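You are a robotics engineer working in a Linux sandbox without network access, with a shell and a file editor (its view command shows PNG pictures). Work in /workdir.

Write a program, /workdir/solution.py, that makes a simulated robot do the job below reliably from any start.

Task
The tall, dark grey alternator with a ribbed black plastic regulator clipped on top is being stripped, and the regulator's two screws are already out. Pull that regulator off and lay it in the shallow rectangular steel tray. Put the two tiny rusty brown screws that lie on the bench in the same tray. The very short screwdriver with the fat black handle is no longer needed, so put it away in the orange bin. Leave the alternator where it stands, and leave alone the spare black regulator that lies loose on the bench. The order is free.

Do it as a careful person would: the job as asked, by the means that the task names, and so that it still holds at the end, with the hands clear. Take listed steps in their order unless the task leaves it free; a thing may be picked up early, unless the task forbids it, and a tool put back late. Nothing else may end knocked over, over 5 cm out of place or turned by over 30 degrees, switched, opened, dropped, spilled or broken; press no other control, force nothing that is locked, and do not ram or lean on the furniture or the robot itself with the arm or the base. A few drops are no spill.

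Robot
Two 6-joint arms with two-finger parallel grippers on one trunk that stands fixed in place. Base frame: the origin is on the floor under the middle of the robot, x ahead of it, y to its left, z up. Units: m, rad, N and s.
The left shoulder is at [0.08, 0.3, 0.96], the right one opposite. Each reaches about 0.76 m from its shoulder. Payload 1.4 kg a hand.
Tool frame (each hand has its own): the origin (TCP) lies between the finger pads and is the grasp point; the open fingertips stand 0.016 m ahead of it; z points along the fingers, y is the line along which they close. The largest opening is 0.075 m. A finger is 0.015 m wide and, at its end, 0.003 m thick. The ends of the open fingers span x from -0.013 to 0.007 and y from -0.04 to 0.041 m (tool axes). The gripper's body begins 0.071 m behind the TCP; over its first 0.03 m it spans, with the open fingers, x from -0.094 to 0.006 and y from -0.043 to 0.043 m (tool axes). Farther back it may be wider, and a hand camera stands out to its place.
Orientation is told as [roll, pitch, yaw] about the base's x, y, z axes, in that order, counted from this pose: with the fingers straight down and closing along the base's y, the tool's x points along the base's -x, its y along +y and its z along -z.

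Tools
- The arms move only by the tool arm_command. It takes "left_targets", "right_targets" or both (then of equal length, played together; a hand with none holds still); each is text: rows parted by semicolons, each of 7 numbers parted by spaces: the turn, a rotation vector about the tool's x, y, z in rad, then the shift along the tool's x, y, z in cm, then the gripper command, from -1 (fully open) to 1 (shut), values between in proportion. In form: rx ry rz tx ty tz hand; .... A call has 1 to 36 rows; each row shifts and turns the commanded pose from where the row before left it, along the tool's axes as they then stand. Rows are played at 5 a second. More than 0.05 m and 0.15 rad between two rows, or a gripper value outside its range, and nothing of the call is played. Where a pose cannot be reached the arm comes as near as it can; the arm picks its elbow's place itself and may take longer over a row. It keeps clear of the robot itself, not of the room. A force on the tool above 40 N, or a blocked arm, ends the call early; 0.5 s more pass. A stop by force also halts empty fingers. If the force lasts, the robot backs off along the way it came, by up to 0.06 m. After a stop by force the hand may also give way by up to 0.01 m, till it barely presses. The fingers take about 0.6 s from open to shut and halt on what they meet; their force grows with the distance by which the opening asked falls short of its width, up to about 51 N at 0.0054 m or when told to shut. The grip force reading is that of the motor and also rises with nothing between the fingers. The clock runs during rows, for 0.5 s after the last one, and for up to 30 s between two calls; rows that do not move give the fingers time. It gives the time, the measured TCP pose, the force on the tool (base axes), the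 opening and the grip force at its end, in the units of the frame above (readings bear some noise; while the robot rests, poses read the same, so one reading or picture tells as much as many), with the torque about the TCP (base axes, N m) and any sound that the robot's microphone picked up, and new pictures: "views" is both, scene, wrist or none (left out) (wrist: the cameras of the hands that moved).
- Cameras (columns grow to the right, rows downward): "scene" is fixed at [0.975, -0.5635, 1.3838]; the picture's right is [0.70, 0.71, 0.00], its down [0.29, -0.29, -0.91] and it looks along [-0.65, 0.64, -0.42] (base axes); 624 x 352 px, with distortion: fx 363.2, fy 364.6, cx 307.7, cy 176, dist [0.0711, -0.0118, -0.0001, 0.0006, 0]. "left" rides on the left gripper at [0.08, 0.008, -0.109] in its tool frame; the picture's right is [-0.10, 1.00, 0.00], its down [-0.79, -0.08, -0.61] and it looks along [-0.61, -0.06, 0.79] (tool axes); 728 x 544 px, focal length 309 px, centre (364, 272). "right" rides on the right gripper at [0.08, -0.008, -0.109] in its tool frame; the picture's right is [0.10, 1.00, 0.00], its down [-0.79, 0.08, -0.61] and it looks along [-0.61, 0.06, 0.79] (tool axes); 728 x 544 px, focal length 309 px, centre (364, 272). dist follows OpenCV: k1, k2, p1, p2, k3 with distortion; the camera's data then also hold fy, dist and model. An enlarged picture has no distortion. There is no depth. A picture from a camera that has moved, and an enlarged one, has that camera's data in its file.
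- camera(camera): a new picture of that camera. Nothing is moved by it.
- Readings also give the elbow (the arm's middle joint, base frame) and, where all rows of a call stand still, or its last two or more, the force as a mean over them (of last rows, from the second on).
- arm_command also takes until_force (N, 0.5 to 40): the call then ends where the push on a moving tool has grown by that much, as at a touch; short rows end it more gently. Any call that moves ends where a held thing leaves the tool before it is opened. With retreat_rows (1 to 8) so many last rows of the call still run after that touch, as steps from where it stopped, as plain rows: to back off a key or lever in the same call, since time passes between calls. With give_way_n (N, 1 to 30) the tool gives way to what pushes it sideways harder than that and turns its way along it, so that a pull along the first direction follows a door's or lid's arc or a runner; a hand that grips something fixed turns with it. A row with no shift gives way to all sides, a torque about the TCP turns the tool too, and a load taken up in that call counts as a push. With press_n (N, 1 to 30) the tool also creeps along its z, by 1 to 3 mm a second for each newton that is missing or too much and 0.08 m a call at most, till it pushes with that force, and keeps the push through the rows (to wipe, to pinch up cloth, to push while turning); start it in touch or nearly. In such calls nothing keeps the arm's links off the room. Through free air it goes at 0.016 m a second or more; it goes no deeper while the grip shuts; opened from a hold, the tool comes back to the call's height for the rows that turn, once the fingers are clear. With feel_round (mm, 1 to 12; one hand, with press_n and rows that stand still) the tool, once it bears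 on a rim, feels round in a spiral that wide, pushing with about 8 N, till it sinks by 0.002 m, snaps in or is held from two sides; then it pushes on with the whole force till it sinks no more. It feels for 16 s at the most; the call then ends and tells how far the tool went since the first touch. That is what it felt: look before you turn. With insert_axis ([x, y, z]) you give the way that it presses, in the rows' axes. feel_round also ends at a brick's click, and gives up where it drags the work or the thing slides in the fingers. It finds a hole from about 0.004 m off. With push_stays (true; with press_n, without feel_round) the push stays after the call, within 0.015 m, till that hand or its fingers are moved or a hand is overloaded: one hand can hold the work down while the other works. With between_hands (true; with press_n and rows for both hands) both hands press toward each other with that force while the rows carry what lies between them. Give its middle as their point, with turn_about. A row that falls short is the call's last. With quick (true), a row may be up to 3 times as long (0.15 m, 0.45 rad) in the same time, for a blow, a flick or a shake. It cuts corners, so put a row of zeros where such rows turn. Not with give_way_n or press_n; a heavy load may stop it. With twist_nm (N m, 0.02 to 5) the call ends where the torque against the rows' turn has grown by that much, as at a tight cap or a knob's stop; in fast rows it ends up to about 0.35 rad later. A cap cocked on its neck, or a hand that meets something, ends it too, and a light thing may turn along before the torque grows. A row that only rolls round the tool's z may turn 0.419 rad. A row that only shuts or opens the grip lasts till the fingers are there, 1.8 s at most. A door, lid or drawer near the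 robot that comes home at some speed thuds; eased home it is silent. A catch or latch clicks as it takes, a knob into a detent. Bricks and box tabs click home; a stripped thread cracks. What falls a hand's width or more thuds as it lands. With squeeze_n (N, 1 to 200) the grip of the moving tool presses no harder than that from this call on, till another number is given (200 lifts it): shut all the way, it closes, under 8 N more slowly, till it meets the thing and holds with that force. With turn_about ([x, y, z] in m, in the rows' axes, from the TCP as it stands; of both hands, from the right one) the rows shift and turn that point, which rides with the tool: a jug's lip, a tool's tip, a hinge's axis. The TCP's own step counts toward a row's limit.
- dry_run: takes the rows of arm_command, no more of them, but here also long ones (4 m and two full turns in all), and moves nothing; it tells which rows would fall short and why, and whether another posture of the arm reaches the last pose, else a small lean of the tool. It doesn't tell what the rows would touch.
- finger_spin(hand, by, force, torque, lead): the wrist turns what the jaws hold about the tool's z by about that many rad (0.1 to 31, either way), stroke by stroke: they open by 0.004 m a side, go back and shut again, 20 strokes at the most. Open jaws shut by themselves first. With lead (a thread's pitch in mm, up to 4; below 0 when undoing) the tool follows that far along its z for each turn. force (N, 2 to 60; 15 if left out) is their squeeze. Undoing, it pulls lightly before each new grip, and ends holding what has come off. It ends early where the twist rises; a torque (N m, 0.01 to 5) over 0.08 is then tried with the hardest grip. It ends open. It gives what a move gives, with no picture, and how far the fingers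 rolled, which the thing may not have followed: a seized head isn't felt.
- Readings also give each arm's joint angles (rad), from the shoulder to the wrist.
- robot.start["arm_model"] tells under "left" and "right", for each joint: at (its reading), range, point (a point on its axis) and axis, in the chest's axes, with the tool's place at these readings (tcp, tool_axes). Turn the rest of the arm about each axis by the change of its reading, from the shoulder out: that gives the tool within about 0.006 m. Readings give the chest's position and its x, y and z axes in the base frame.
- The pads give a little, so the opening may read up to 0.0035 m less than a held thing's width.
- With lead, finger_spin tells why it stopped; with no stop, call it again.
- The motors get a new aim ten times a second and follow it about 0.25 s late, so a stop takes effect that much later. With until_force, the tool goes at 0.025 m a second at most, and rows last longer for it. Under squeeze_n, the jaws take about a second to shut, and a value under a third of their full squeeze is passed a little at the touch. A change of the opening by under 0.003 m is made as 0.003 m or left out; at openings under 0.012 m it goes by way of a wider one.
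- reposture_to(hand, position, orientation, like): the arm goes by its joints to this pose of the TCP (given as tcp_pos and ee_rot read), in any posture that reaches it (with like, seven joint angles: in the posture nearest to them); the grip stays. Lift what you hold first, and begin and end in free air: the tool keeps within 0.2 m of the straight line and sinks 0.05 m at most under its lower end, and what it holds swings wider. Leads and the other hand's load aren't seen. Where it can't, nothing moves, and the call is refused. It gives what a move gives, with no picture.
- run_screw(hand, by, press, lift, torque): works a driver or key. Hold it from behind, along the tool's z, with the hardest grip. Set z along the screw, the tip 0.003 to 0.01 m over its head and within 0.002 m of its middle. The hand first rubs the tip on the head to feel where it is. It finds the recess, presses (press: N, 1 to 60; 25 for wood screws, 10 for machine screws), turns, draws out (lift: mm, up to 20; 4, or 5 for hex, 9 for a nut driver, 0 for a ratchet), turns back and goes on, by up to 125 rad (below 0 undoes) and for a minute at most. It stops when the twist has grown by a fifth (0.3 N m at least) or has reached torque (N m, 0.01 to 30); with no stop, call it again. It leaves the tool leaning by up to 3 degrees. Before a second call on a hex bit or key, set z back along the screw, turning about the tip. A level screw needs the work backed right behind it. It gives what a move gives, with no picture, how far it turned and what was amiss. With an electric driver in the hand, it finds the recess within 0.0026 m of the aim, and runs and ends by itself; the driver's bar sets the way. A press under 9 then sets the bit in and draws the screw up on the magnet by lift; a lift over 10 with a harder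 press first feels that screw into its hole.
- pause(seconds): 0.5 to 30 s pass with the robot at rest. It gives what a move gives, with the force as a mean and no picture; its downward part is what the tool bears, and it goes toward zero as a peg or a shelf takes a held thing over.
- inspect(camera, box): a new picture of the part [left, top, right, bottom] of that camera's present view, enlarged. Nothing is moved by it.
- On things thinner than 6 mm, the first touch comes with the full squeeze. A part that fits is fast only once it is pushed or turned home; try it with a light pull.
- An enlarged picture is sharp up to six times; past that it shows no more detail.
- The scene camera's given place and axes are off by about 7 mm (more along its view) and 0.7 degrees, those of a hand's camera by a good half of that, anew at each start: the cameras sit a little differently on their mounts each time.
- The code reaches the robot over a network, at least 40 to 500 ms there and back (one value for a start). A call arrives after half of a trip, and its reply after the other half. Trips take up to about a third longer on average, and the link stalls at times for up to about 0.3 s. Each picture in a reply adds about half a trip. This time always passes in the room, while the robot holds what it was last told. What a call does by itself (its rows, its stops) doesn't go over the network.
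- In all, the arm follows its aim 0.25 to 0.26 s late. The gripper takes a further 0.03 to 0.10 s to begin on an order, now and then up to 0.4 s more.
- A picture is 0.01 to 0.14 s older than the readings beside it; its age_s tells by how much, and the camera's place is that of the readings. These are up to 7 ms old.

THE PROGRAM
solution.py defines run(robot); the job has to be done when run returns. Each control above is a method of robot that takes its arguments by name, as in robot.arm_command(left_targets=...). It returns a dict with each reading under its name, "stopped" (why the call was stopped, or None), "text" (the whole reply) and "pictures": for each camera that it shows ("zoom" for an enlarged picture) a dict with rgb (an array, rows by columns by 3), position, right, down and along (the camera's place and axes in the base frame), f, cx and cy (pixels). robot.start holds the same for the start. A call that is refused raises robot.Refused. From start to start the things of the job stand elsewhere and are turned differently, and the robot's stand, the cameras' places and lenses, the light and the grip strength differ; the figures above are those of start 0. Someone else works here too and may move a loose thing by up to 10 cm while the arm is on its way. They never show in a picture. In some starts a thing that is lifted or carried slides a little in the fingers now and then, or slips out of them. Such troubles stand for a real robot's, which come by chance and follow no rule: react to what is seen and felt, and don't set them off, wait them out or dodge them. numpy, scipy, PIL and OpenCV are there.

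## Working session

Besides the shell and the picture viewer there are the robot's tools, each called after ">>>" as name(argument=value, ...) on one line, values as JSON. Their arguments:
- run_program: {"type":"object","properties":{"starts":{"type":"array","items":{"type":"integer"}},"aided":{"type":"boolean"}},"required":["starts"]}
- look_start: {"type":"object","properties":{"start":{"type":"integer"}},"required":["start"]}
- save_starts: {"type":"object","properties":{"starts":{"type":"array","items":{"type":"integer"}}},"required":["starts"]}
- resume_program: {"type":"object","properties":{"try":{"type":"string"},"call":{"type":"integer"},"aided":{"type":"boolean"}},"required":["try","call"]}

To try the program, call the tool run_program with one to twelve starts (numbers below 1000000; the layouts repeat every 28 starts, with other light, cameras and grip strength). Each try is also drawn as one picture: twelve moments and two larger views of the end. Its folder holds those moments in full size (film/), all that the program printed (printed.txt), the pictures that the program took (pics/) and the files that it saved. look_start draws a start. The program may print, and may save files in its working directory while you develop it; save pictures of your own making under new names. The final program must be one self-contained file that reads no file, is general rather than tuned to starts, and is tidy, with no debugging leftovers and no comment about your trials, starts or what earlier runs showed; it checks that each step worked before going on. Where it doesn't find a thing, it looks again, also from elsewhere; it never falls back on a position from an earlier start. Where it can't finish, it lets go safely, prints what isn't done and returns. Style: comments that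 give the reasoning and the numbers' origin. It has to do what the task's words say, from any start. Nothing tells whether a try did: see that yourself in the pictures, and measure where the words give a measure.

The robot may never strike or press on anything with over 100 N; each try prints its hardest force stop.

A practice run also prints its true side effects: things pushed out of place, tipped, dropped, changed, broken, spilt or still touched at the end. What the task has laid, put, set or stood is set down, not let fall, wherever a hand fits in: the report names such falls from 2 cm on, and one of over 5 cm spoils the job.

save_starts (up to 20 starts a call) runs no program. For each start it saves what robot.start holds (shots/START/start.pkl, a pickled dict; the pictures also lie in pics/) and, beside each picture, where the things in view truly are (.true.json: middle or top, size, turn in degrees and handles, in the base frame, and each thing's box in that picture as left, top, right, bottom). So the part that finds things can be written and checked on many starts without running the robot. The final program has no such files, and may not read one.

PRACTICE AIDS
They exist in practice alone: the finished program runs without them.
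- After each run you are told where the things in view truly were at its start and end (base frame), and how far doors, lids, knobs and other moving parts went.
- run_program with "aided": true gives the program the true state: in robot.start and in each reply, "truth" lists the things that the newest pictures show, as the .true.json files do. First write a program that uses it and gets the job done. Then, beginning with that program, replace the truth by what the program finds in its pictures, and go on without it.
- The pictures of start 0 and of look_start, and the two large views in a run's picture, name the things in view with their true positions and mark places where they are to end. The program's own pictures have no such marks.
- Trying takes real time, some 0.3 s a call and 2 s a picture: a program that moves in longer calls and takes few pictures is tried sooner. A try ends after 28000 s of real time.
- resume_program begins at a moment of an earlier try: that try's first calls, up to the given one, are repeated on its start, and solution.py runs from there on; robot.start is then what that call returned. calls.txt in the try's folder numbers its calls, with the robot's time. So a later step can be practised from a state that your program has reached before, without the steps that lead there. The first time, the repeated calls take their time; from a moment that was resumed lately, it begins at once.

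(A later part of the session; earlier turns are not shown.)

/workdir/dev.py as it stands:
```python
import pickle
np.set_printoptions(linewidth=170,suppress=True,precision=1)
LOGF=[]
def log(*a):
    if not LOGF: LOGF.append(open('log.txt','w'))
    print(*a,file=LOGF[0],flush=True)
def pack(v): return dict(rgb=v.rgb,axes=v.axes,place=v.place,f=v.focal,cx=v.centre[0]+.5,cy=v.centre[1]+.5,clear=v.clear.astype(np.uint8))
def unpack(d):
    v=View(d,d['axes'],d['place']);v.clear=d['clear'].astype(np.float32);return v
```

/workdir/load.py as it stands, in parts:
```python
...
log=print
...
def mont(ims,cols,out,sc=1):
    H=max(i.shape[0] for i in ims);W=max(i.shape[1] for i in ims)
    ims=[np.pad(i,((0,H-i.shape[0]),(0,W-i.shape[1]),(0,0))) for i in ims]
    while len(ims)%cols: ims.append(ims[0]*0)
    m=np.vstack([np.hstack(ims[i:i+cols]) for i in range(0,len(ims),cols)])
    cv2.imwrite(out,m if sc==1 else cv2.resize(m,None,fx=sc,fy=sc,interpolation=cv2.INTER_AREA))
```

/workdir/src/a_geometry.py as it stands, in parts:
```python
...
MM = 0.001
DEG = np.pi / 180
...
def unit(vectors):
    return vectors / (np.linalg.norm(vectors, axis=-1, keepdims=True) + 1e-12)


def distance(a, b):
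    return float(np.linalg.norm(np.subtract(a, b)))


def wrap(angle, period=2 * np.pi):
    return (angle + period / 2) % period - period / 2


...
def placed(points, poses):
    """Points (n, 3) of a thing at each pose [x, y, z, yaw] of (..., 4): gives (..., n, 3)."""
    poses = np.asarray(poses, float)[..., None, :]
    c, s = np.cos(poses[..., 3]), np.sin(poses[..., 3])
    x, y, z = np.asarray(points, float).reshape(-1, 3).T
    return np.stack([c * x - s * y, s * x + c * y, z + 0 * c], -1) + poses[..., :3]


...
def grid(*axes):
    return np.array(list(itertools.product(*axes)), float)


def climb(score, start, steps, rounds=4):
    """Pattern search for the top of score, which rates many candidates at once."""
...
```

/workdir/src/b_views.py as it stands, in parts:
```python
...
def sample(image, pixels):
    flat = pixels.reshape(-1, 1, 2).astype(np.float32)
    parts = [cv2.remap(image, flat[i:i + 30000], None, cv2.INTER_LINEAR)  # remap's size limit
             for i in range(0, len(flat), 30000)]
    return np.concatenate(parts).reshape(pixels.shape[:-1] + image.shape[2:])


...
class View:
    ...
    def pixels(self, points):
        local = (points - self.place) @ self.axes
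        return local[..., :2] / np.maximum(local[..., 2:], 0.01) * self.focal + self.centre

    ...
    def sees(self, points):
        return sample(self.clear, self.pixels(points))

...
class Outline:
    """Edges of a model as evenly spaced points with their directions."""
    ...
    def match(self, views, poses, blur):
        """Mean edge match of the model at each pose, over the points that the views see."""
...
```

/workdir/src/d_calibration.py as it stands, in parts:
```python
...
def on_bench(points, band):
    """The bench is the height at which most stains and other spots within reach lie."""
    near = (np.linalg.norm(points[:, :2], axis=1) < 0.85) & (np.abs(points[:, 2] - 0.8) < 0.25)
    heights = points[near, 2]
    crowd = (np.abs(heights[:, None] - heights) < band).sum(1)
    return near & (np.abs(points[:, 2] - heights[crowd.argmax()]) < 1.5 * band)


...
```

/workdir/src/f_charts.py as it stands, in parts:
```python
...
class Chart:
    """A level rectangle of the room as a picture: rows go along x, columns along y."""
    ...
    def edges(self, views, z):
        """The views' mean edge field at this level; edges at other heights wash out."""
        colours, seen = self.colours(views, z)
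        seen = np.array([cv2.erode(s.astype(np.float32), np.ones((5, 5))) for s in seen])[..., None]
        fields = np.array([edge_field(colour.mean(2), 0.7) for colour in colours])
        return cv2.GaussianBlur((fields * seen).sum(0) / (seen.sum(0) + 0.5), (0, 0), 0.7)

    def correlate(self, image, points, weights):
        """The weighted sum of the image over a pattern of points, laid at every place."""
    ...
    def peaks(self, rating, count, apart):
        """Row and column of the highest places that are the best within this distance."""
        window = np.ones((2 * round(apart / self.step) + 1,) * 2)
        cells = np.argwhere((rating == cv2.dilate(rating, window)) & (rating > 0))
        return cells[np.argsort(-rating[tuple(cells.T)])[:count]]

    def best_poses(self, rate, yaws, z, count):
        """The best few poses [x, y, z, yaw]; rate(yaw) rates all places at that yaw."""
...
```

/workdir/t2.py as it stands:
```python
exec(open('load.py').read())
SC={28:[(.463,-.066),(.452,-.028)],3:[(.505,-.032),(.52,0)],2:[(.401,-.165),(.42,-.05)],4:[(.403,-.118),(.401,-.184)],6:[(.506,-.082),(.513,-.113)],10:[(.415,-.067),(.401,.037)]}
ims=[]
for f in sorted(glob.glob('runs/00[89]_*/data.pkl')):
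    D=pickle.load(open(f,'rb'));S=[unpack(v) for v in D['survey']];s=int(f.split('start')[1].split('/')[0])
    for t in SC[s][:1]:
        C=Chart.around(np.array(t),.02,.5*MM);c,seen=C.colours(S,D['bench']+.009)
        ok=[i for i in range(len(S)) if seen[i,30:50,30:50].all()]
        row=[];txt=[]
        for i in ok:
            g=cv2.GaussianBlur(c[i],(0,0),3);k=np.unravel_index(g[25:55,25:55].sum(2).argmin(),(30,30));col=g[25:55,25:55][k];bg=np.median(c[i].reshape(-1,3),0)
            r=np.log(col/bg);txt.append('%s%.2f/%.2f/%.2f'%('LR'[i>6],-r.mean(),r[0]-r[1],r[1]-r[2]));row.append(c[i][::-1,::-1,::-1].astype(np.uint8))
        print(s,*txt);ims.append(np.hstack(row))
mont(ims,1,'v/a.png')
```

View /workdir/v/a.png

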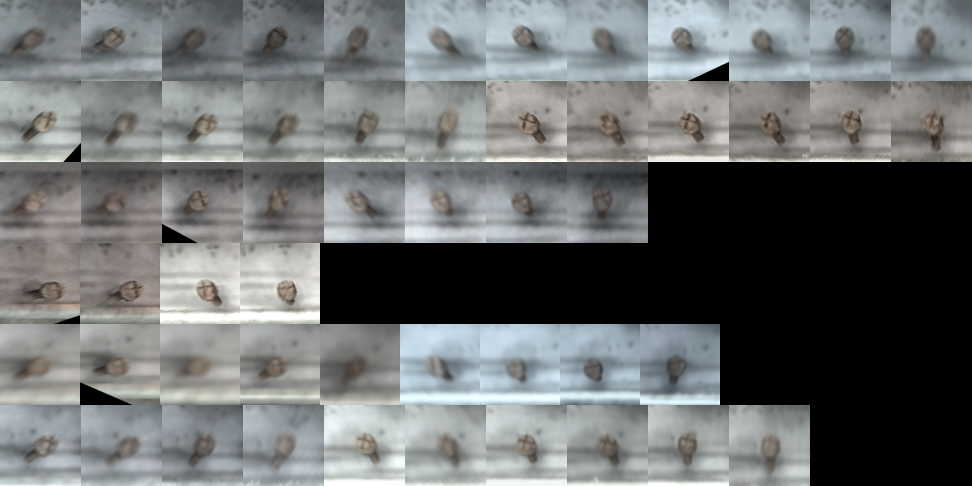

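```bash
cd /workdir && cat > src/g_things.py <<'E'


# ---------------------------------------------------------------- the things of the job
# Shapes are in mm, as measured in calibrated hand pictures. A pose is [x, y, z, yaw].

def mirrored(half):
    return list(half) + [(x, -y, z) for x, y, z in half[::-1]]


def arc(x, y, z, radius, first, last):
    return [(x + radius * np.cos(a), y + radius * np.sin(a), z)
            for a in np.linspace(first, last, 1 + int((last - first) / 15)) * DEG]


def rim(length, width, corner):
    x, y = length / 2 - corner, width / 2 - corner
    loop = mirrored(arc(x, y, 0, corner, 0, 90) + arc(-x, y, 0, corner, 90, 180))
    return loop + loop[:1]


def showing(views, pose):
    """The nearest few views that have this place in sight."""
    spots = pose[:3] + grid((-0.03, 0, 0.03), (-0.03, 0, 0.03), (0,))
    views = [view for view in views if view.sees(spots).mean() > 0.3]
    return sorted(views, key=lambda v: distance(v.place, pose[:3]) - v.sees(spots).mean())[:5]


def colour_at(views, points):
    """The usual colour that the views show at these points."""
    seen = [sample(v.rgb, v.pixels(points))[v.sees(points) > 0.5] for v in views]
    return np.median(np.concatenate(seen + [[(128, 128, 128)]]), 0)


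class Thing:
    """Found in two steps: a sweep over all places and yaws, then a fit of the best few."""

    def find(self, views, chart, bench, last=None):
        """The pose at which the thing is seen, or None."""
        guesses = self.sweep(views, chart, bench + self.height) + ([] if last is None else [last])
        fits = [self.fit(showing(views, pose), pose) for pose in guesses if showing(views, pose)]
        self.debug = sorted(fits, key=lambda fit: -fit[1])
        pose, rating = max(fits, key=lambda fit: fit[1], default=(None, 0))
        return pose if rating > self.least_rating else None


class EdgedThing(Thing):
    """A thing that is known by its edges and by a colour."""
    least_rating = 0.15

    def __init__(self, name, lines, spacing, height, period, has_colour, height_step=0):
        self.outline = Outline([np.array(line) * MM for line in lines], spacing)
        self.name, self.height, self.period = name, height, period
        self.has_colour, self.height_step = has_colour, height_step

    def sweep(self, views, chart, z):
        levels = np.round(self.outline.points[:, 2] / 0.006) * 0.006
        levels[np.abs(self.outline.tangents[:, 2]) > 0.5] = -1  # upright edges fit no level
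        fields = {level: chart.edges(views, z + level) for level in set(levels[levels >= 0])}

        def rate(yaw):
            points = placed(self.outline.points, [0, 0, 0, yaw])
            tx, ty, _ = placed(self.outline.tangents, [0, 0, 0, yaw]).T
            weights = np.array([tx * tx - ty * ty, -2 * tx * ty])
            return sum(chart.correlate(field[..., i], points[levels == level],
                                       weights[i, levels == level])
                       for level, field in fields.items() for i in (0, 1))

        poses = chart.best_poses(rate, np.arange(0, self.period, 4 * DEG), z, 30)
        return [pose for pose in poses if self.has_colour(showing(views, pose), pose)][:5]

    def fit(self, views, pose):
        """The nearest pose whose edges lie on those in the pictures, and how well they do."""
        steps = np.array([2 * MM, 2 * MM, self.height_step, 2 * DEG])
        for blur in (2, 1):
            pose, rating = climb(lambda poses: self.outline.match(views, poses, blur), pose, steps, 3)
            steps = steps / 2
        # Stripes and clutter match just as well a little to the side; the thing itself does not.
        aside = pose + placed(grid((-0.007, 0.007), (-0.007, 0.007), (0,)), pose * [0, 0, 0, 1]) @ np.eye(3, 4)
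        return pose, rating - max(0, self.outline.match(views, aside, 1).mean())


def is_grey(views, pose):
    colour = colour_at(views, placed(grid((-50, 0, 50), (-30, 0, 30), (0,)) * MM, pose))
    return colour.min() > 0.65 * colour.max()


def is_orange(views, pose):
    red, green, blue = colour_at(views, placed(grid((-60, 0, 60), (-30, 0, 30), (0,)) * MM, pose))
    return red > 2 * blue and green > 1.3 * blue and green > 0.3 * red


def is_on_dark_body(views, pose):
    """The regulator is black and the alternator's body, under its cap, dark grey."""
    body = placed(grid((14, 44, 74), (-30, 0, 30), (-100, -70, -40)) * MM, pose)
    own = placed(grid((-20, -10, 44), (-5, 5), (0,)) * MM, pose)
    return all(c.max() < 130 and np.ptp(c) < 30 for c in (colour_at(views, body), colour_at(views, own)))


# Rims: the outer and the inner edge.
TRAY = EdgedThing("tray", [rim(149, 100, 10), rim(145, 96, 8)], 4 * MM, 0.021, np.pi, is_grey)
BIN = EdgedThing("bin", [rim(170, 100, 0), rim(164, 94, 0)], 4 * MM, 0.070, np.pi, is_orange)
# The regulator's origin is on its body's top, where that is widest; x points to its round cap.
# It is sought at the alternator's height, where the spare one on the bench cannot match.
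REGULATOR = EdgedThing(
    "regulator",
    [mirrored([(14, 12, 0), (14, 19.3, 0), (0, 21, 0), (-15.3, 11.8, 0), (-15.3, 9.3, 0),
               (-28, 9.3, 0)]),  # body and socket
     mirrored([(-28, 9.3, 0), (-28, 9.3, -10.5)]),  # the socket's mouth
     mirrored([(11.5, 12, 0.9), (-6.5, 12, 0.9)]),  # the ribbed plate
     arc(44.5, 0, 11.8, 14, 0, 360)]
    + [[(18, y, 6.8), (30, y, 6.8)] for y in (-6.6, -3.8, 3.8, 6.6)],  # two metal strips
    1.5 * MM, 0.141, 2 * np.pi, is_on_dark_body, height_step=1.5 * MM)


class Screwdriver(Thing):
    """Known by its handle, a black lump on the pale bench. The origin is the handle's middle, and
    x points to the blade."""
    name, height, least_rating = "screwdriver", 0.016, 0.45
    # Rounded cross-sections along the handle: x, half the width, half the height.
    corners = np.array([(x, w * np.sign(np.cos(a)) * abs(np.cos(a)) ** 0.7,
                         h * np.sign(np.sin(a)) * abs(np.sin(a)) ** 0.7)
                        for x, w, h in ((-31, 8, 9), (-26, 13.5, 16), (20, 13.5, 16), (35, 6, 6))
                        for a in np.arange(0, 360, 22.5) * DEG]) * MM

    def sweep(self, views, chart, z):
        # Inside the handle every view sees black; beside it some view sees the bench.
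        colours, seen = chart.colours(views, z)
        light = np.where(seen.any(0), (np.log(colours.max(3) + 25) * seen).max(0), np.log(125))
        inside = grid(np.arange(-26, 27, 4), (-10, -5, 0, 5, 10), (0,)) * MM
        outside = Outline([np.array(rim(92, 50, 24)) * MM], 3 * MM).points

        def rate(yaw):
            return sum(chart.correlate(light, placed(points, [0, 0, 0, yaw]), sign / len(points))
                       for points, sign in ((outside, 1), (inside, -1)))

        return chart.best_poses(rate, np.arange(0, np.pi, 8 * DEG), z, 5)

    def contrast(self, views, pose, width):
        """How much of the handle's silhouette is darker just inside than just outside."""
        steps, seen = [], []
        for view in views:
            hull = cv2.convexHull(view.pixels(placed(self.corners, pose)).astype(np.float32))[:, 0]
            hull = np.r_[hull, hull[:1]]
            run = np.r_[0, np.cumsum(np.linalg.norm(np.diff(hull, axis=0), axis=1))]
            loop = np.stack([np.interp(np.arange(60) / 60 * run[-1], run, c) for c in hull.T], 1)
            outward = unit(np.roll(loop, -1, 0) - np.roll(loop, 1, 0)) @ [[0, -1], [1, 0]]
            gap = width * view.focal / distance(view.place, pose[:3]) * np.array([0.3, 0.65, 1])
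            out, inner = (np.log(sample(view.grey, loop + s * gap[:, None, None] * outward) + 25)
                          for s in (1, -1))
            steps.append(np.tanh(2 * (out - inner)).mean(0))
            seen.append(sample(view.clear, loop))
        return np.sum(np.multiply(steps, seen)) / max(np.sum(seen), 45)

    def fit(self, views, pose):
        fits = []
        for flip in (0, np.pi):
            best = pose + [0, 0, 0, flip]
            for width in (6 * MM, 2.5 * MM):
                best, rating = climb(lambda poses: np.array([self.contrast(views[:3], p, width) for p in poses]),
                                     best, [width / 2, width / 2, 0, width / 0.08], 2)
            fits.append((best, rating))
        return max(fits, key=lambda fit: fit[1])


SCREWDRIVER = Screwdriver()
SCREW_HEIGHT = 0.008  # of the middle of what shows of a screw that stands on its shank


def rustiness(colours, step):
    """1 where a chart shows a screw's colour: against the bench round it, darker by a half, and
    with red over green over blue by some 6 % each. Leads, bin and copper are far more vivid."""
    around = cv2.medianBlur(colours.astype(np.uint8), 2 * round(0.016 / step) + 1)
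    change = np.log(cv2.GaussianBlur(colours, (0, 0), 1.2 * MM / step) + 8) - np.log(around + 8.0)
    red, yellow = change[..., 0] - change[..., 1], change[..., 1] - change[..., 2]
    plain = np.ptp(around, axis=2) < 0.35 * around.max(2)
    return (np.clip(np.minimum(red, 1.3 * yellow) / 0.045, 0, 1) * (red + yellow < 0.4) * plain
            * np.clip(-change.mean(2) / 0.3, 0, 1))


def find_screws(views, chart, bench):
    """Middles of the screw-sized rusty spots, the clearest first."""
    colours, seen = chart.colours(views, bench + SCREW_HEIGHT)
    rust = sum(rustiness(c, chart.step) * s for c, s in zip(colours, seen)) / np.maximum(seen.sum(0), 1)
    ring = np.array(arc(0, 0, 0, 13, 0, 345)) * MM
    rating = cv2.GaussianBlur(rust.astype(np.float32), (0, 0), 2.5 * MM / chart.step)
    rating -= 2 * chart.correlate(rust, ring, 1 / len(ring))
    cells = chart.peaks(rating, 6, 0.008)
    find_screws.debug = [(chart.xy[i, j], rating[i, j], seen[:, i, j].sum()) for i, j in cells]
    return [np.r_[chart.xy[i, j], bench + SCREW_HEIGHT] for i, j in cells if rating[i, j] > 0.3]
E
cat > t1.py <<'E'
exec(open('load.py').read())
OFF={28:(0,0),3:(.05,.05),2:(-.05,0),4:(-.05,-.05),6:(.05,0),10:(-.05,.05)}
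SC={28:[(.463,-.066),(.452,-.028)],3:[(.505,-.032),(.52,0)],2:[(.401,-.165),(.42,-.05)],4:[(.403,-.118),(.401,-.184)],6:[(.506,-.082),(.513,-.113)],10:[(.415,-.067),(.401,.037)]}
for f in sorted(glob.glob('runs/00[89]_*/data.pkl')):
    s=int(f.split('start')[1].split('/')[0])
    D=pickle.load(open(f,'rb'));S=[unpack(v) for v in D['survey']];o=np.array(OFF[s])
    C=Chart((.25,-.6),(.8,.6),2*MM);print(f)
    for n,M,t in(('tray',TRAY,(.56,-.125)),('bin',BIN,(.54,-.25)),('reg',REGULATOR,(.5315,.033)),('drv',SCREWDRIVER,(.581,.237))):
        if len(sys.argv)>1 and n not in sys.argv: continue
        t0=time.time();M.find(S,C,D['bench']);c=M.debug
        print(' ',n,'%.1fs'%(time.time()-t0),' | '.join('%.2f %s %.1f %.0f'%(r,np.round((p[:2]-o-t)*1e3),(p[2]-D['bench'])*1e3,wrap(p[3])/DEG) for p,r in c[:3]))
    t0=time.time();find_screws(S,Chart((.25,-.5),(.75,.5),MM),D['bench'])
    print('  scr %.1fs'%(time.time()-t0),' | '.join('%.2f n%d %s'%(r,n,np.round(min((p-t for t in SC[s]),key=np.linalg.norm)*1e3)) for p,r,n in find_screws.debug[:5]))
E
python3 t1.py
```

```text
runs/008_start28/data.pkl
  tray 1.4s 0.40 [-0.  2.] 21.0 0 | 0.21 [-26.   2.] 21.0 -0 | 0.21 [18.  2.] 21.0 0
  bin 1.4s 0.28 [0. 2.] 70.0 0 | 0.18 [-65.   2.] 70.0 -0 | 0.13 [47.  1.] 70.0 -2
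  reg 6.4s 0.23 [7. 2.] 140.6 8 | 0.08 [ 99. 408.] 146.3 -140 | 0.08 [-211. -360.] 144.2 -86
  drv 1.7s 0.49 [4. 3.] 16.0 -1 | 0.45 [ 41. -66.] 16.0 116 | 0.31 [  4. 171.] 16.0 144
  scr 2.0s 0.98 n1 [-53. 492.] | 0.87 n12 [2. 3.] | 0.83 n12 [0. 3.] | 0.72 n1 [-124.  263.] | 0.68 n1 [ 145. -367.]
runs/008_start3/data.pkl
  tray 1.4s 0.32 [-3. -2.] 21.0 0 | 0.23 [-26.  -2.] 21.0 -0 | 0.16 [-59.  -2.] 21.0 -0
  bin 1.5s 0.25 [-6.  0.] 70.0 0 | 0.15 [-70.  -1.] 70.0 -0 | 0.15 [33.  0.] 70.0 0
  reg 6.3s 0.24 [ 4. -1.] 140.1 10 | 0.08 [-237. -483.] 138.0 103 | 0.07 [-214. -488.] 142.1 88
  drv 1.9s 0.50 [-4. -3.] 16.0 -1 | 0.40 [ 31. -73.] 16.0 117 | 0.40 [  91. -405.] 16.0 84
  scr 2.1s 0.89 n1 [-116.  467.] | 0.85 n11 [-1. -1.] | 0.78 n12 [-2. -1.] | 0.73 n1 [193.  97.] | 0.67 n1 [-166.  467.]
runs/009_start10/data.pkl
  tray 1.4s 0.39 [-1.  2.] 21.0 0 | 0.24 [-17.   2.] 21.0 0 | 0.20 [-56.   1.] 21.0 1
  bin 1.5s 0.27 [0. 2.] 70.0 0 | 0.16 [-47.   2.] 70.0 0 | 0.14 [-35. -33.] 70.0 90
  reg 6.3s 0.33 [4. 2.] 141.7 11 | 0.12 [-109.  302.] 140.4 167 | 0.07 [193. 196.] 141.0 -151
  drv 1.9s 0.61 [1. 2.] 16.0 0 | 0.32 [ 39. -62.] 16.0 -65 | 0.28 [ -1. 170.] 16.0 148
  scr 2.2s 0.87 n8 [1. 3.] | 0.69 n1 [-93. 187.] | 0.44 n3 [  73. -271.] | 0.40 n8 [-3.  3.] | 0.38 n2 [-117.  154.]
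runs/009_start2/data.pkl
  tray 1.4s 0.42 [-6. -3.] 21.0 0 | 0.26 [-23.  -4.] 21.0 0 | 0.15 [ 44. 419.] 21.0 1
  bin 1.5s 0.30 [-4. -3.] 70.0 0 | 0.17 [-52.  -3.] 70.0 0 | 0.13 [44. -2.] 70.0 0
  reg 6.5s 0.30 [-2. -4.] 141.4 13 | 0.10 [112. 412.] 140.8 -138 | 0.07 [109. 370.] 141.7 -119
  drv 1.7s 0.53 [-6. -5.] 16.0 0 | 0.25 [ -4. 158.] 16.0 145 | 0.22 [ 136. -460.] 16.0 -22
  scr 2.0s 0.86 n9 [-4. -5.] | 0.73 n5 [-4. -3.] | 0.72 n1 [-67. 509.] | 0.54 n1 [-87. 503.] | 0.54 n1 [195. 463.]
runs/009_start4/data.pkl
  tray 1.3s 0.26 [-3.  4.] 21.0 1 | 0.18 [-22.   0.] 21.0 -0 | 0.08 [-85. 440.] 21.0 89
  bin 1.2s 0.24 [-1.  2.] 70.0 0 | 0.14 [-52.   2.] 70.0 0 | 0.12 [47.  3.] 70.0 0
  reg 5.3s 0.20 [2. 3.] 141.9 13 | 0.07 [ 16. 601.] 134.6 38 | 0.07 [ 23. 595.] 132.9 -126
  drv 1.8s 0.54 [-3.  0.] 16.0 -2 | 0.33 [ -8. 168.] 16.0 152 | 0.23 [  88. -411.] 16.0 111
  scr 1.8s 0.86 n9 [-1.  2.] | 0.81 n1 [-49. 566.] | 0.66 n1 [-99. 336.] | 0.58 n1 [300. 134.] | 0.58 n5 [-1.  2.]
runs/009_start6/data.pkl
  tray 1.2s 0.37 [-1. -1.] 21.0 1 | 0.19 [-64.  -2.] 21.0 0 | 0.09 [-91. 428.] 21.0 91
  bin 1.3s 0.24 [-0.  0.] 70.0 0 | 0.11 [-75.  -4.] 70.0 0 | 0.10 [41. -1.] 70.0 -2
  reg 6.0s 0.17 [ 4. -1.] 141.0 10 | 0.08 [-249.  251.] 140.2 -92 | 0.07 [-237.  425.] 143.1 -103
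  drv 1.9s 0.49 [-2.  0.] 16.0 1 | 0.42 [ 35. -68.] 16.0 117 | 0.35 [-100.  202.] 16.0 -23
  scr 2.1s 0.98 n1 [-95. 545.] | 0.83 n11 [-1. -1.] | 0.70 n1 [  93. -286.] | 0.61 n1 [-150.  547.] | 0.58 n1 [-158.  477.]
```

```bash
cd /workdir && cat > m6.py <<'E'
exec(open('load.py').read())
V=[];P=[]
def mk(p): return np.array([(x, w * np.sign(np.cos(a)) * abs(np.cos(a)) ** p['e']*1, h * np.sign(np.sin(a)) * abs(np.sin(a)) ** p['e'])
                        for x, w, h in ((p['x0'], p['w0'], p['w0']*1.2), (p['x1'], p['w'], p['h']), (p['x2'], p['w'], p['h']), (p['x3'], p['w3'], p['w3']))
                        for a in np.arange(0, 360, 22.5) * DEG]) * MM
p=dict(x0=-31,w0=8,x1=-26,w=13.5,h=16,x2=20,x3=35,w3=6,e=.7)
S=SCREWDRIVER;G=[]
for s,o in((28,(0,0)),(3,(.05,.05))):
    D=pickle.load(open(f'runs/008_start{s}/data.pkl','rb'))
    vs=[unpack(z) for v,z in D['driver']]+showing([unpack(v) for v in D['survey']],np.r_[.58+o[0],.237+o[1],.89,0])[:2]
    G.append([vs,np.r_[.582+o[0],.237+o[1],D['bench']+.016,0]])
for it in range(5):
    S.corners=mk(p)
    for g in G: g[1],r=climb(lambda Q:np.array([S.contrast(g[0],q,2.5*MM) for q in Q]),g[1],[2*MM,2*MM,0,DEG],3)
    def sc(p):
        S.corners=mk(p);return np.mean([S.contrast(*g,2*MM) for g in G])
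    for k in p:
        c=p[k]+np.arange(-1.5,1.6,.5)*(.1 if k=='e' else 1);p[k]=float(c[np.argmax([sc({**p,k:x}) for x in c])])
    print(sc(p),p)
ims=[]
for vs,q in G:
    print(q*1e3,[round(S.contrast([v],q,2.5*MM),2) for v in vs])
    for v in vs[:3]:
        im=v.rgb[...,::-1].copy();cv2.polylines(im,[cv2.convexHull(np.round(v.pixels(placed(S.corners,q))).astype(np.int32))],True,(0,255,0));ims.append(im[::-1,::-1])
mont(ims,3,'v/a.png',.6)
E
python3 m6.py
```

```text
0.54585266 {'x0': -30.5, 'w0': 8.0, 'x1': -26.0, 'w': 12.5, 'h': 15.0, 'x2': 20.0, 'x3': 35.5, 'w3': 6.0, 'e': 0.7999999999999999}
0.5673586 {'x0': -30.5, 'w0': 8.0, 'x1': -27.0, 'w': 12.5, 'h': 14.5, 'x2': 21.5, 'x3': 36.0, 'w3': 6.0, 'e': 0.85}
0.56875837 {'x0': -30.5, 'w0': 8.0, 'x1': -27.0, 'w': 12.5, 'h': 14.5, 'x2': 22.0, 'x3': 36.0, 'w3': 6.5, 'e': 0.9}
0.576904 {'x0': -30.0, 'w0': 8.5, 'x1': -27.5, 'w': 12.5, 'h': 14.0, 'x2': 23.0, 'x3': 36.0, 'w3': 6.5, 'e': 0.9500000000000001}
0.5823321 {'x0': -30.0, 'w0': 7.0, 'x1': -27.5, 'w': 12.5, 'h': 13.5, 'x2': 24.5, 'x3': 35.5, 'w3': 6.5, 'e': 0.9500000000000001}
[584.  241.  892.4 -17.5] [np.float32(0.73), np.float32(0.56), np.float32(0.68), np.float32(0.67)]
[627.5 284.5 890.9 -21.8] [np.float32(0.71), np.float32(0.66), np.float32(0.41), np.float32(0.67)]
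```

View /workdir/v/a.png

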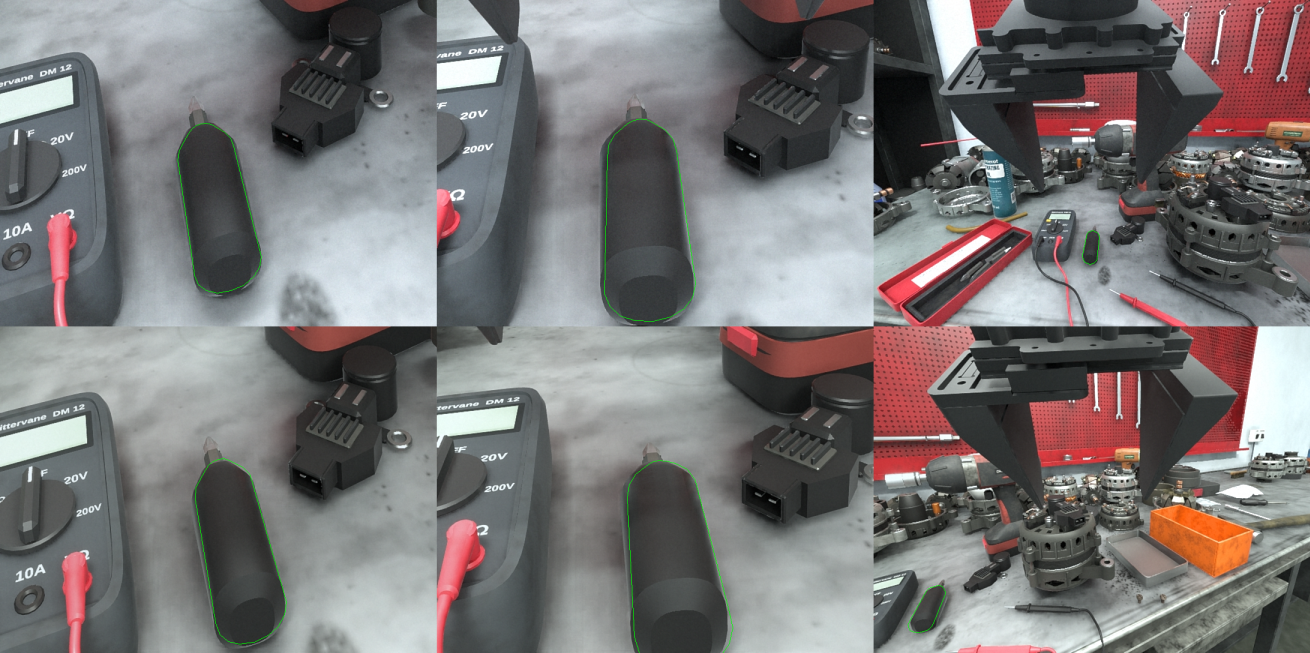

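```bash
cd /workdir && python3 - <<'E'
s=open('src/g_things.py').read()
s=s.replace("** 0.7,","** 0.85,").replace("** 0.7)","** 0.85)").replace("((-31, 8, 9), (-26, 13.5, 16), (20, 13.5, 16), (35, 6, 6))","((-31, 8, 9), (-27, 13, 15), (22, 13, 15), (36, 6, 6))")
a=s.index("    def contrast(self");b=s.index("SCREWDRIVER = ")
s=s[:a]+'''    def contrast(self, views, pose, width):
        """At points all round the silhouette: 1 where it is far darker inside than outside."""
        steps = []
        for view in views:
            hull = cv2.convexHull(view.pixels(placed(self.corners, pose)).astype(np.float32))[:, 0]
            hull = np.r_[hull, hull[:1]]
            run = np.r_[0, np.cumsum(np.linalg.norm(np.diff(hull, axis=0), axis=1))]
            loop = np.stack([np.interp(np.arange(60) / 60 * run[-1], run, c) for c in hull.T], 1)
            outward = unit(np.roll(loop, -1, 0) - np.roll(loop, 1, 0)) @ [[0, -1], [1, 0]]
            gaps = width * view.focal / distance(view.place, pose[:3]) * np.array([0.3, 0.65, 1])
            out, inner = (np.log(sample(view.grey, loop + s * gaps[:, None, None] * outward) + 25)
                          for s in (1, -1))
            steps += list(np.tanh(2 * (out - inner)).mean(0)[sample(view.clear, loop) > 0.5])
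        return np.pad(steps, (0, max(0, 45 - len(steps))))  # a glimpse of it does not count in full

    def fit(self, views, pose):
        views, fits = views[:3], []
        for flip in (0, np.pi):
            best = pose + [0, 0, 0, flip]
            for width in (6 * MM, 3 * MM):
                best, rating = climb(
                    lambda poses: np.array([self.contrast(views, p, width).mean() for p in poses]),
                    best, [width / 2, width / 2, 0, width / 0.08], 2)
            fits.append((rating, best))
        pose = max(fits, key=lambda fit: fit[0])[1]
        # Other black things fill a part of this outline; only the handle has no weak stretch.
        steps = np.sort(self.contrast(views, pose, 6 * MM))
        return pose, steps[:len(steps) // 3].mean()


'''+s[b:]
s=s.replace("/ np.maximum(seen.sum(0), 1)\n","/ np.maximum(seen.sum(0), min(len(views), 4))\n")
open('src/g_things.py','w').write(s)
E
python3 t1.py drv
```

```text
runs/008_start28/data.pkl
  drv 1.8s 0.21 [3. 3.] 16.0 -1 | 0.05 [ 42. -62.] 16.0 -63 | -0.01 [ -0. 173.] 16.0 148
  scr 2.1s 0.87 n12 [2. 3.] | 0.83 n12 [0. 3.] | 0.32 n3 [  45. -318.] | 0.30 n2 [  88. -329.] | 0.24 n1 [-53. 492.]
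runs/008_start3/data.pkl
  drv 2.0s 0.60 [-4. -4.] 16.0 0 | 0.18 [ 30. -74.] 16.0 115 | 0.12 [  88. -405.] 16.0 84
  scr 2.1s 0.85 n11 [-1. -1.] | 0.78 n12 [-2. -1.] | 0.31 n2 [  95. -314.] | 0.28 n2 [166. 286.] | 0.26 n3 [-82. 391.]
runs/009_start10/data.pkl
  drv 1.8s 0.73 [1. 3.] 16.0 1 | -0.05 [ -1. 171.] 16.0 -26 | -0.11 [ 42. -62.] 16.0 -63
  scr 1.9s 0.87 n8 [1. 3.] | 0.40 n8 [-3.  3.] | 0.33 n3 [  73. -271.] | 0.23 n3 [ 159. -238.] | 0.22 n3 [188. 253.]
runs/009_start2/data.pkl
  drv 1.7s 0.19 [-6. -5.] 16.0 0 | -0.09 [ -8. 157.] 16.0 140 | -0.09 [  80. -116.] 16.0 96
  scr 1.9s 0.86 n9 [-4. -5.] | 0.73 n5 [-4. -3.] | 0.33 n3 [  53. -224.] | 0.32 n3 [  98. -233.] | 0.32 n3 [ 150. -270.]
runs/009_start4/data.pkl
  drv 1.7s 0.72 [-3.  0.] 16.0 0 | 0.04 [  94. -413.] 16.0 101 | 0.01 [ -6. 164.] 16.0 137
  scr 2.0s 0.86 n9 [-1.  2.] | 0.58 n5 [-1.  2.] | 0.34 n3 [ 100. -261.] | 0.32 n3 [  47. -245.] | 0.26 n6 [182. 305.]
runs/009_start6/data.pkl
  drv 1.8s 0.61 [-2.  0.] 16.0 1 | 0.19 [ 33. -69.] 16.0 116 | -0.02 [-97. 206.] 16.0 149
  scr 1.7s 0.83 n11 [-1. -1.] | 0.49 n11 [-5. -1.] | 0.24 n1 [-95. 545.] | 0.22 n3 [-62. 499.] | 0.22 n3 [-59. 525.]
```

```bash
cd /workdir && sed -i 's/for t in SC\[s\]\[:1\]/for t in SC[s][1:]/' t2.py && python3 t2.py && cat > t3.py <<'E'
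exec(open('load.py').read())
OFF={28:(0,0),3:(.05,.05),2:(-.05,0),4:(-.05,-.05),6:(.05,0),10:(-.05,.05)}
for f in sorted(glob.glob('runs/00[89]_*/data.pkl')):
    s=int(f.split('start')[1].split('/')[0])
    D=pickle.load(open(f,'rb'));S=[unpack(v) for v in D['survey']];o=np.array(OFF[s])
    C=Chart((.25,-.6),(.8,.6),2*MM);M=SCREWDRIVER;M.find(S,C,D['bench'])
    print(s,' | '.join(' '.join('%.2f'%np.sort(M.contrast([v],p,6*MM))[:20].mean() for v in showing(S,p)) for p,r in M.debug[:3]))
E
python3 t3.py
```

```text
28 L0.51/0.11/0.10 L0.48/0.11/0.07 L0.71/0.10/0.07 L0.63/0.11/0.09 L0.64/0.08/0.06 R0.74/0.06/0.04 R0.81/0.07/0.05 R0.65/0.07/0.05 R0.70/0.07/0.05 R0.67/0.07/0.04 R0.65/0.07/0.05 R0.61/0.07/0.05
3 L0.67/0.07/0.06 L0.44/0.08/0.07 L0.54/0.08/0.06 L0.49/0.07/0.07 L0.52/0.07/0.07 L0.58/0.07/0.07 R0.67/0.09/0.08 R0.71/0.10/0.07 R0.78/0.10/0.07 R0.64/0.09/0.07 R0.62/0.10/0.09
10 L0.62/0.10/0.07 L0.62/0.09/0.07 L0.64/0.09/0.05 L0.58/0.09/0.06 R0.72/0.08/0.04 R0.71/0.07/0.02 R2.44/-0.00/0.00 R0.60/0.07/0.05
2 L0.59/0.09/0.07 L0.72/0.10/0.06 L0.53/0.08/0.05 L0.61/0.09/0.08 L0.60/0.07/0.09 R0.54/0.11/0.08 R0.62/0.10/0.07 R0.61/0.09/0.07 R0.63/0.11/0.10
4 L0.44/0.05/0.07 L0.40/0.04/0.05 R0.49/0.08/0.05 R0.43/0.10/0.07
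6 L0.43/0.06/0.05 L0.44/0.05/0.04 L0.23/0.01/0.00 R0.37/0.05/0.04 R0.52/0.07/0.05 R0.34/0.06/0.05 R0.47/0.07/0.05 R0.39/0.05/0.06 R0.38/0.07/0.06 R0.36/0.07/0.06
28 0.80 0.75 -0.61 -0.57 -0.58 | 0.09 0.18 -0.06 -0.04 -0.19 | 0.02 0.01 -0.00 -0.41 -0.39
3 0.48 0.65 0.74 -0.56 0.67 | 0.23 0.24 0.10 -0.05 -0.33 | 0.29 -0.09 0.17 -0.15 0.10
10 0.72 0.72 0.77 -0.21 -0.32 | 0.02 -0.06 -0.07 -0.13 -0.08 | 0.07 0.00 -0.26 -0.67 -0.20
2 0.79 0.75 -0.55 -0.58 -0.54 | 0.03 -0.04 -0.24 -0.16 -0.23 | -0.14 -0.03 -0.09 -0.08 -0.38
4 0.75 0.71 0.72 0.48 -0.08 | 0.07 -0.07 0.12 -0.34 -0.02 | 0.06 -0.02 0.01 -0.24 -0.10
6 0.65 0.75 0.48 0.72 0.47 | 0.24 0.20 0.13 0.08 0.18 | -0.04 -0.01 0.07 -0.36 -0.68
```

View /workdir/v/a.png

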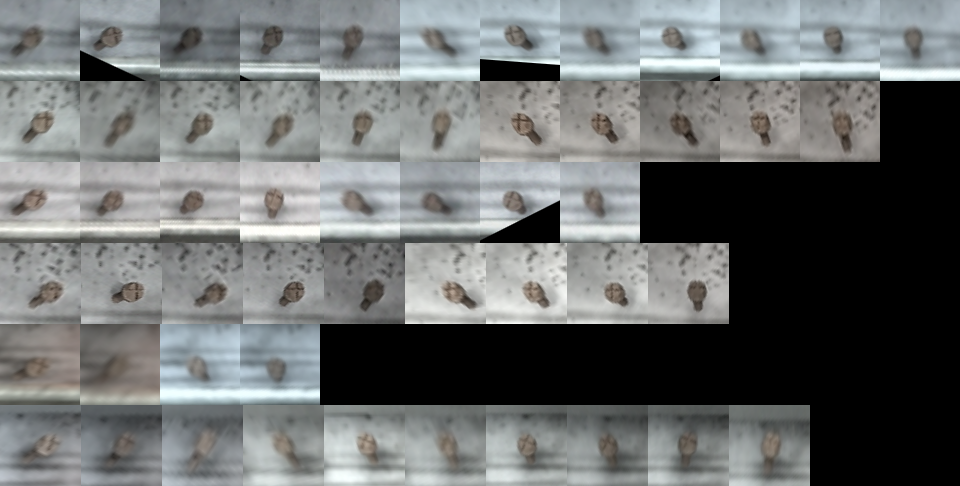

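```bash
cd /workdir && python3 - <<'E'
s=open('src/g_things.py').read()
s=s.replace("/ 0.045, 0, 1)","/ 0.04, 0, 1)").replace("-change.mean(2) / 0.3","-change.mean(2) / 0.22")
s=s.replace("""        views, fits = views[:3], []
""","""        # From some sides it is hidden, or stands against other black things.
        views, fits = sorted(views, key=lambda v: -self.contrast([v], pose, 8 * MM).mean())[:2], []
""")
s=s.replace("""        steps = np.sort(self.contrast(views, pose, 6 * MM))
        return pose, steps[:len(steps) // 3].mean()
""","""        return pose, max(np.sort(self.contrast([v], pose, 6 * MM))[:20].mean() for v in views)
""")
open('src/g_things.py','w').write(s)
E
python3 t1.py drv; cat > m7.py <<'E'
exec(open('load.py').read())
import warnings;warnings.simplefilter('ignore')
D=pickle.load(open('runs/009_start10/data.pkl','rb'));S=[unpack(v) for v in D['survey']]
reg=REGULATOR.find(S,Chart((.4,0),(.6,.2),2*MM),D['bench']);ax=placed([(.0445,0,0)],reg)[0];print(reg*1e3,ax*1e3)
ims=[]
for z in (0,15,30,45,60,75,90,105,120):
    C=Chart(ax[:2]-[.16,.16],ax[:2]+[.06,.14],.6*MM);c,s=C.colours(S,D['bench']+z*MM);c[~s]=np.nan
    m=np.nan_to_num(np.nanmedian(c,0));m=(255*(m/255)**.6).astype(np.uint8)[...,::-1].copy()
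    for r in(70,90): cv2.circle(m,(267,267),int(r/.6),(0,255,0),1)
    m=m[::-1,::-1].copy();cv2.putText(m,str(z),(5,20),0,.7,(0,255,255));ims.append(m)
mont(ims,3,'v/a.png',.9)
E
python3 m7.py
```

```text
runs/008_start28/data.pkl
  drv 1.3s 0.80 [3. 4.] 16.0 0 | 0.18 [ 40. -66.] 16.0 -58 | 0.02 [-196.  296.] 16.0 -88
  scr 1.7s 0.89 n12 [2. 3.] | 0.87 n12 [0. 3.] | 0.38 n3 [  45. -318.] | 0.35 n2 [  88. -329.] | 0.25 n1 [-53. 492.]
runs/008_start3/data.pkl
  drv 1.4s 0.78 [-4. -3.] 16.0 -1 | 0.26 [  85. -405.] 16.0 100 | 0.21 [ 30. -76.] 16.0 118
  scr 2.1s 0.89 n11 [-2. -1.] | 0.87 n12 [-2. -1.] | 0.33 n2 [  95. -314.] | 0.31 n2 [166. 286.] | 0.30 n3 [-82. 391.]
runs/009_start10/data.pkl
  drv 1.5s 0.77 [1. 3.] 16.0 1 | 0.13 [ 41. -62.] 16.0 -62 | 0.02 [ -1. 171.] 16.0 -26
  scr 2.1s 0.89 n8 [1. 3.] | 0.48 n8 [-2.  3.] | 0.36 n3 [  73. -271.] | 0.26 n3 [188. 253.] | 0.25 n3 [  79. -320.]
runs/009_start2/data.pkl
  drv 1.7s 0.79 [-6. -5.] 16.0 0 | -0.01 [ 154. -464.] 16.0 174 | -0.03 [-10. 163.] 16.0 -25
  scr 2.2s 0.89 n9 [-5. -5.] | 0.82 n5 [-4. -4.] | 0.38 n3 [  55. -224.] | 0.37 n3 [ 150. -270.] | 0.35 n3 [  98. -233.]
runs/009_start4/data.pkl
  drv 1.6s 0.74 [-3.  0.] 16.0 -1 | 0.23 [-190.  232.] 16.0 -88 | 0.05 [  90. -410.] 16.0 108
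  scr 2.1s 0.90 n9 [-1.  2.] | 0.68 n5 [-1.  2.] | 0.40 n3 [  99. -261.] | 0.35 n3 [  48. -246.] | 0.33 n6 [182. 305.]
runs/009_start6/data.pkl
  drv 1.6s 0.80 [-3.  1.] 16.0 0 | 0.22 [ 33. -71.] 16.0 117 | 0.04 [-203. -720.] 16.0 -90
  scr 2.1s 0.89 n11 [-1. -1.] | 0.58 n11 [-4. -1.] | 0.24 n1 [-95. 545.] | 0.24 n3 [  43. -273.] | 0.23 n3 [-62. 499.]
[ 485.3   85.  1018.8  196.3] [ 528.9   93.7 1018.8]
```

View /workdir/v/a.png

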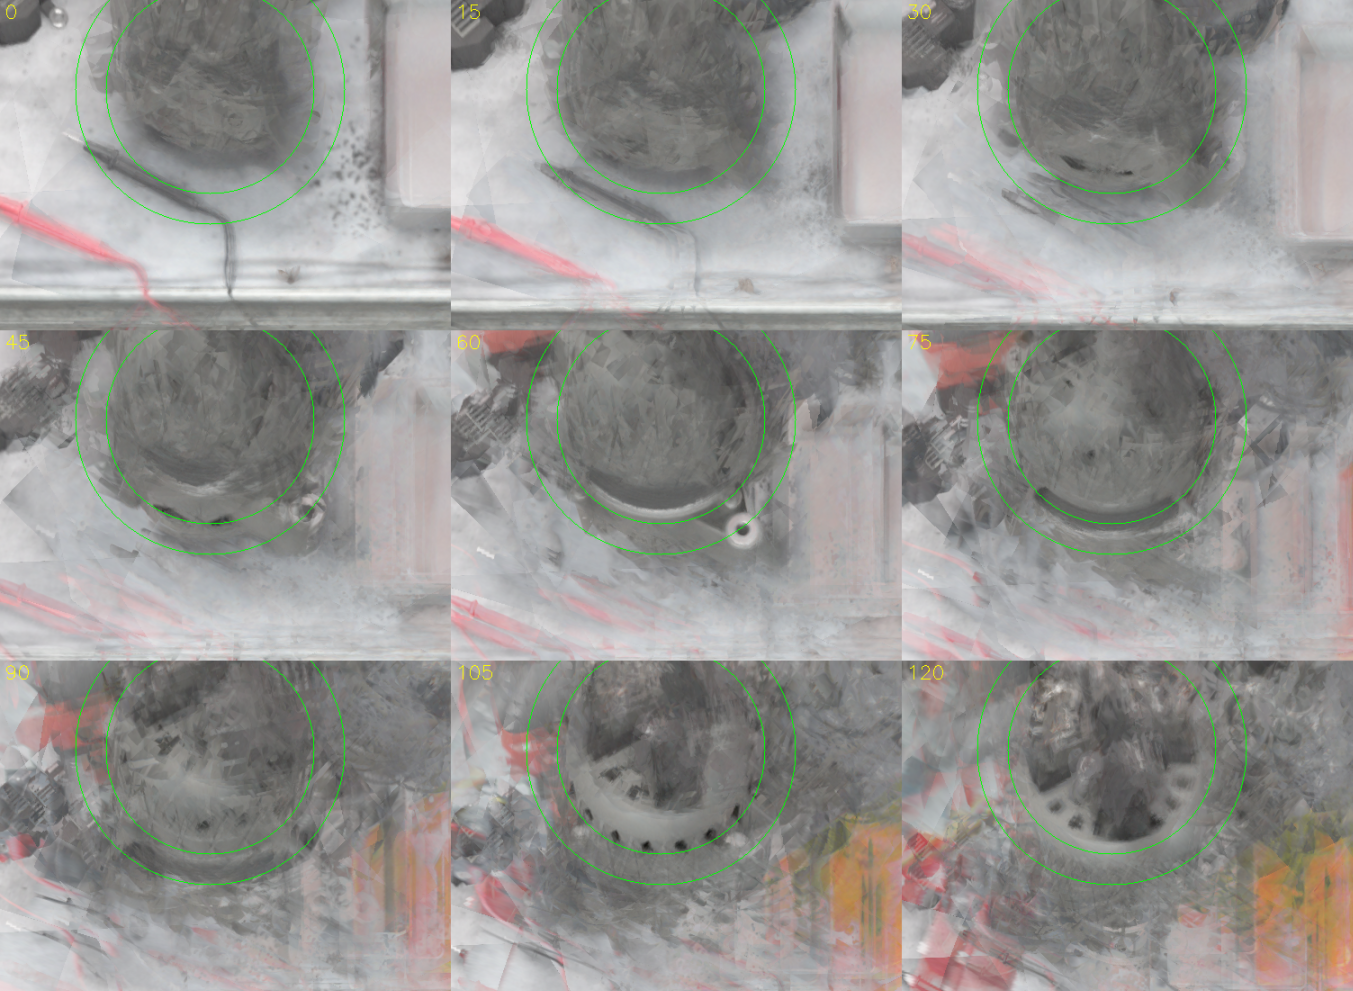

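```bash
cd /workdir
cat > m8.py <<'E'
exec(open('load.py').read())
ims=[]
for f in sorted(glob.glob('runs/009_*/data.pkl')):
    D=pickle.load(open(f,'rb'));S=[unpack(v) for v in D['survey']]
    C=Chart((.34,-.26),(.66,.26),1.5*MM);c,s=C.colours(S,D['bench'])
    m=(c*s[...,None]).sum(0)/np.maximum(s.sum(0),1)[...,None]
    e=np.linalg.norm(cv2.GaussianBlur(C.edges(S,D['bench']),(0,0),2),axis=2)
    P=D['points'];P=P[on_bench(P,MM)];px=((P[:,:2]-C.xy[0,0])/C.step)[:,::-1].astype(np.int32)
    im=m[...,::-1].astype(np.uint8).copy()
    for p in px: cv2.circle(im,tuple(map(int,p)),1,(0,255,0),-1)
    cv2.polylines(im,[cv2.convexHull(px)],True,(0,255,255))
    ims+=[im[::-1,::-1],cv2.applyColorMap(np.clip(e*500,0,255).astype(np.uint8),cv2.COLORMAP_JET)[::-1,::-1]]
mont(ims,4,'v/a.png')
E
python3 m8.py
```

```text
(no output)
```

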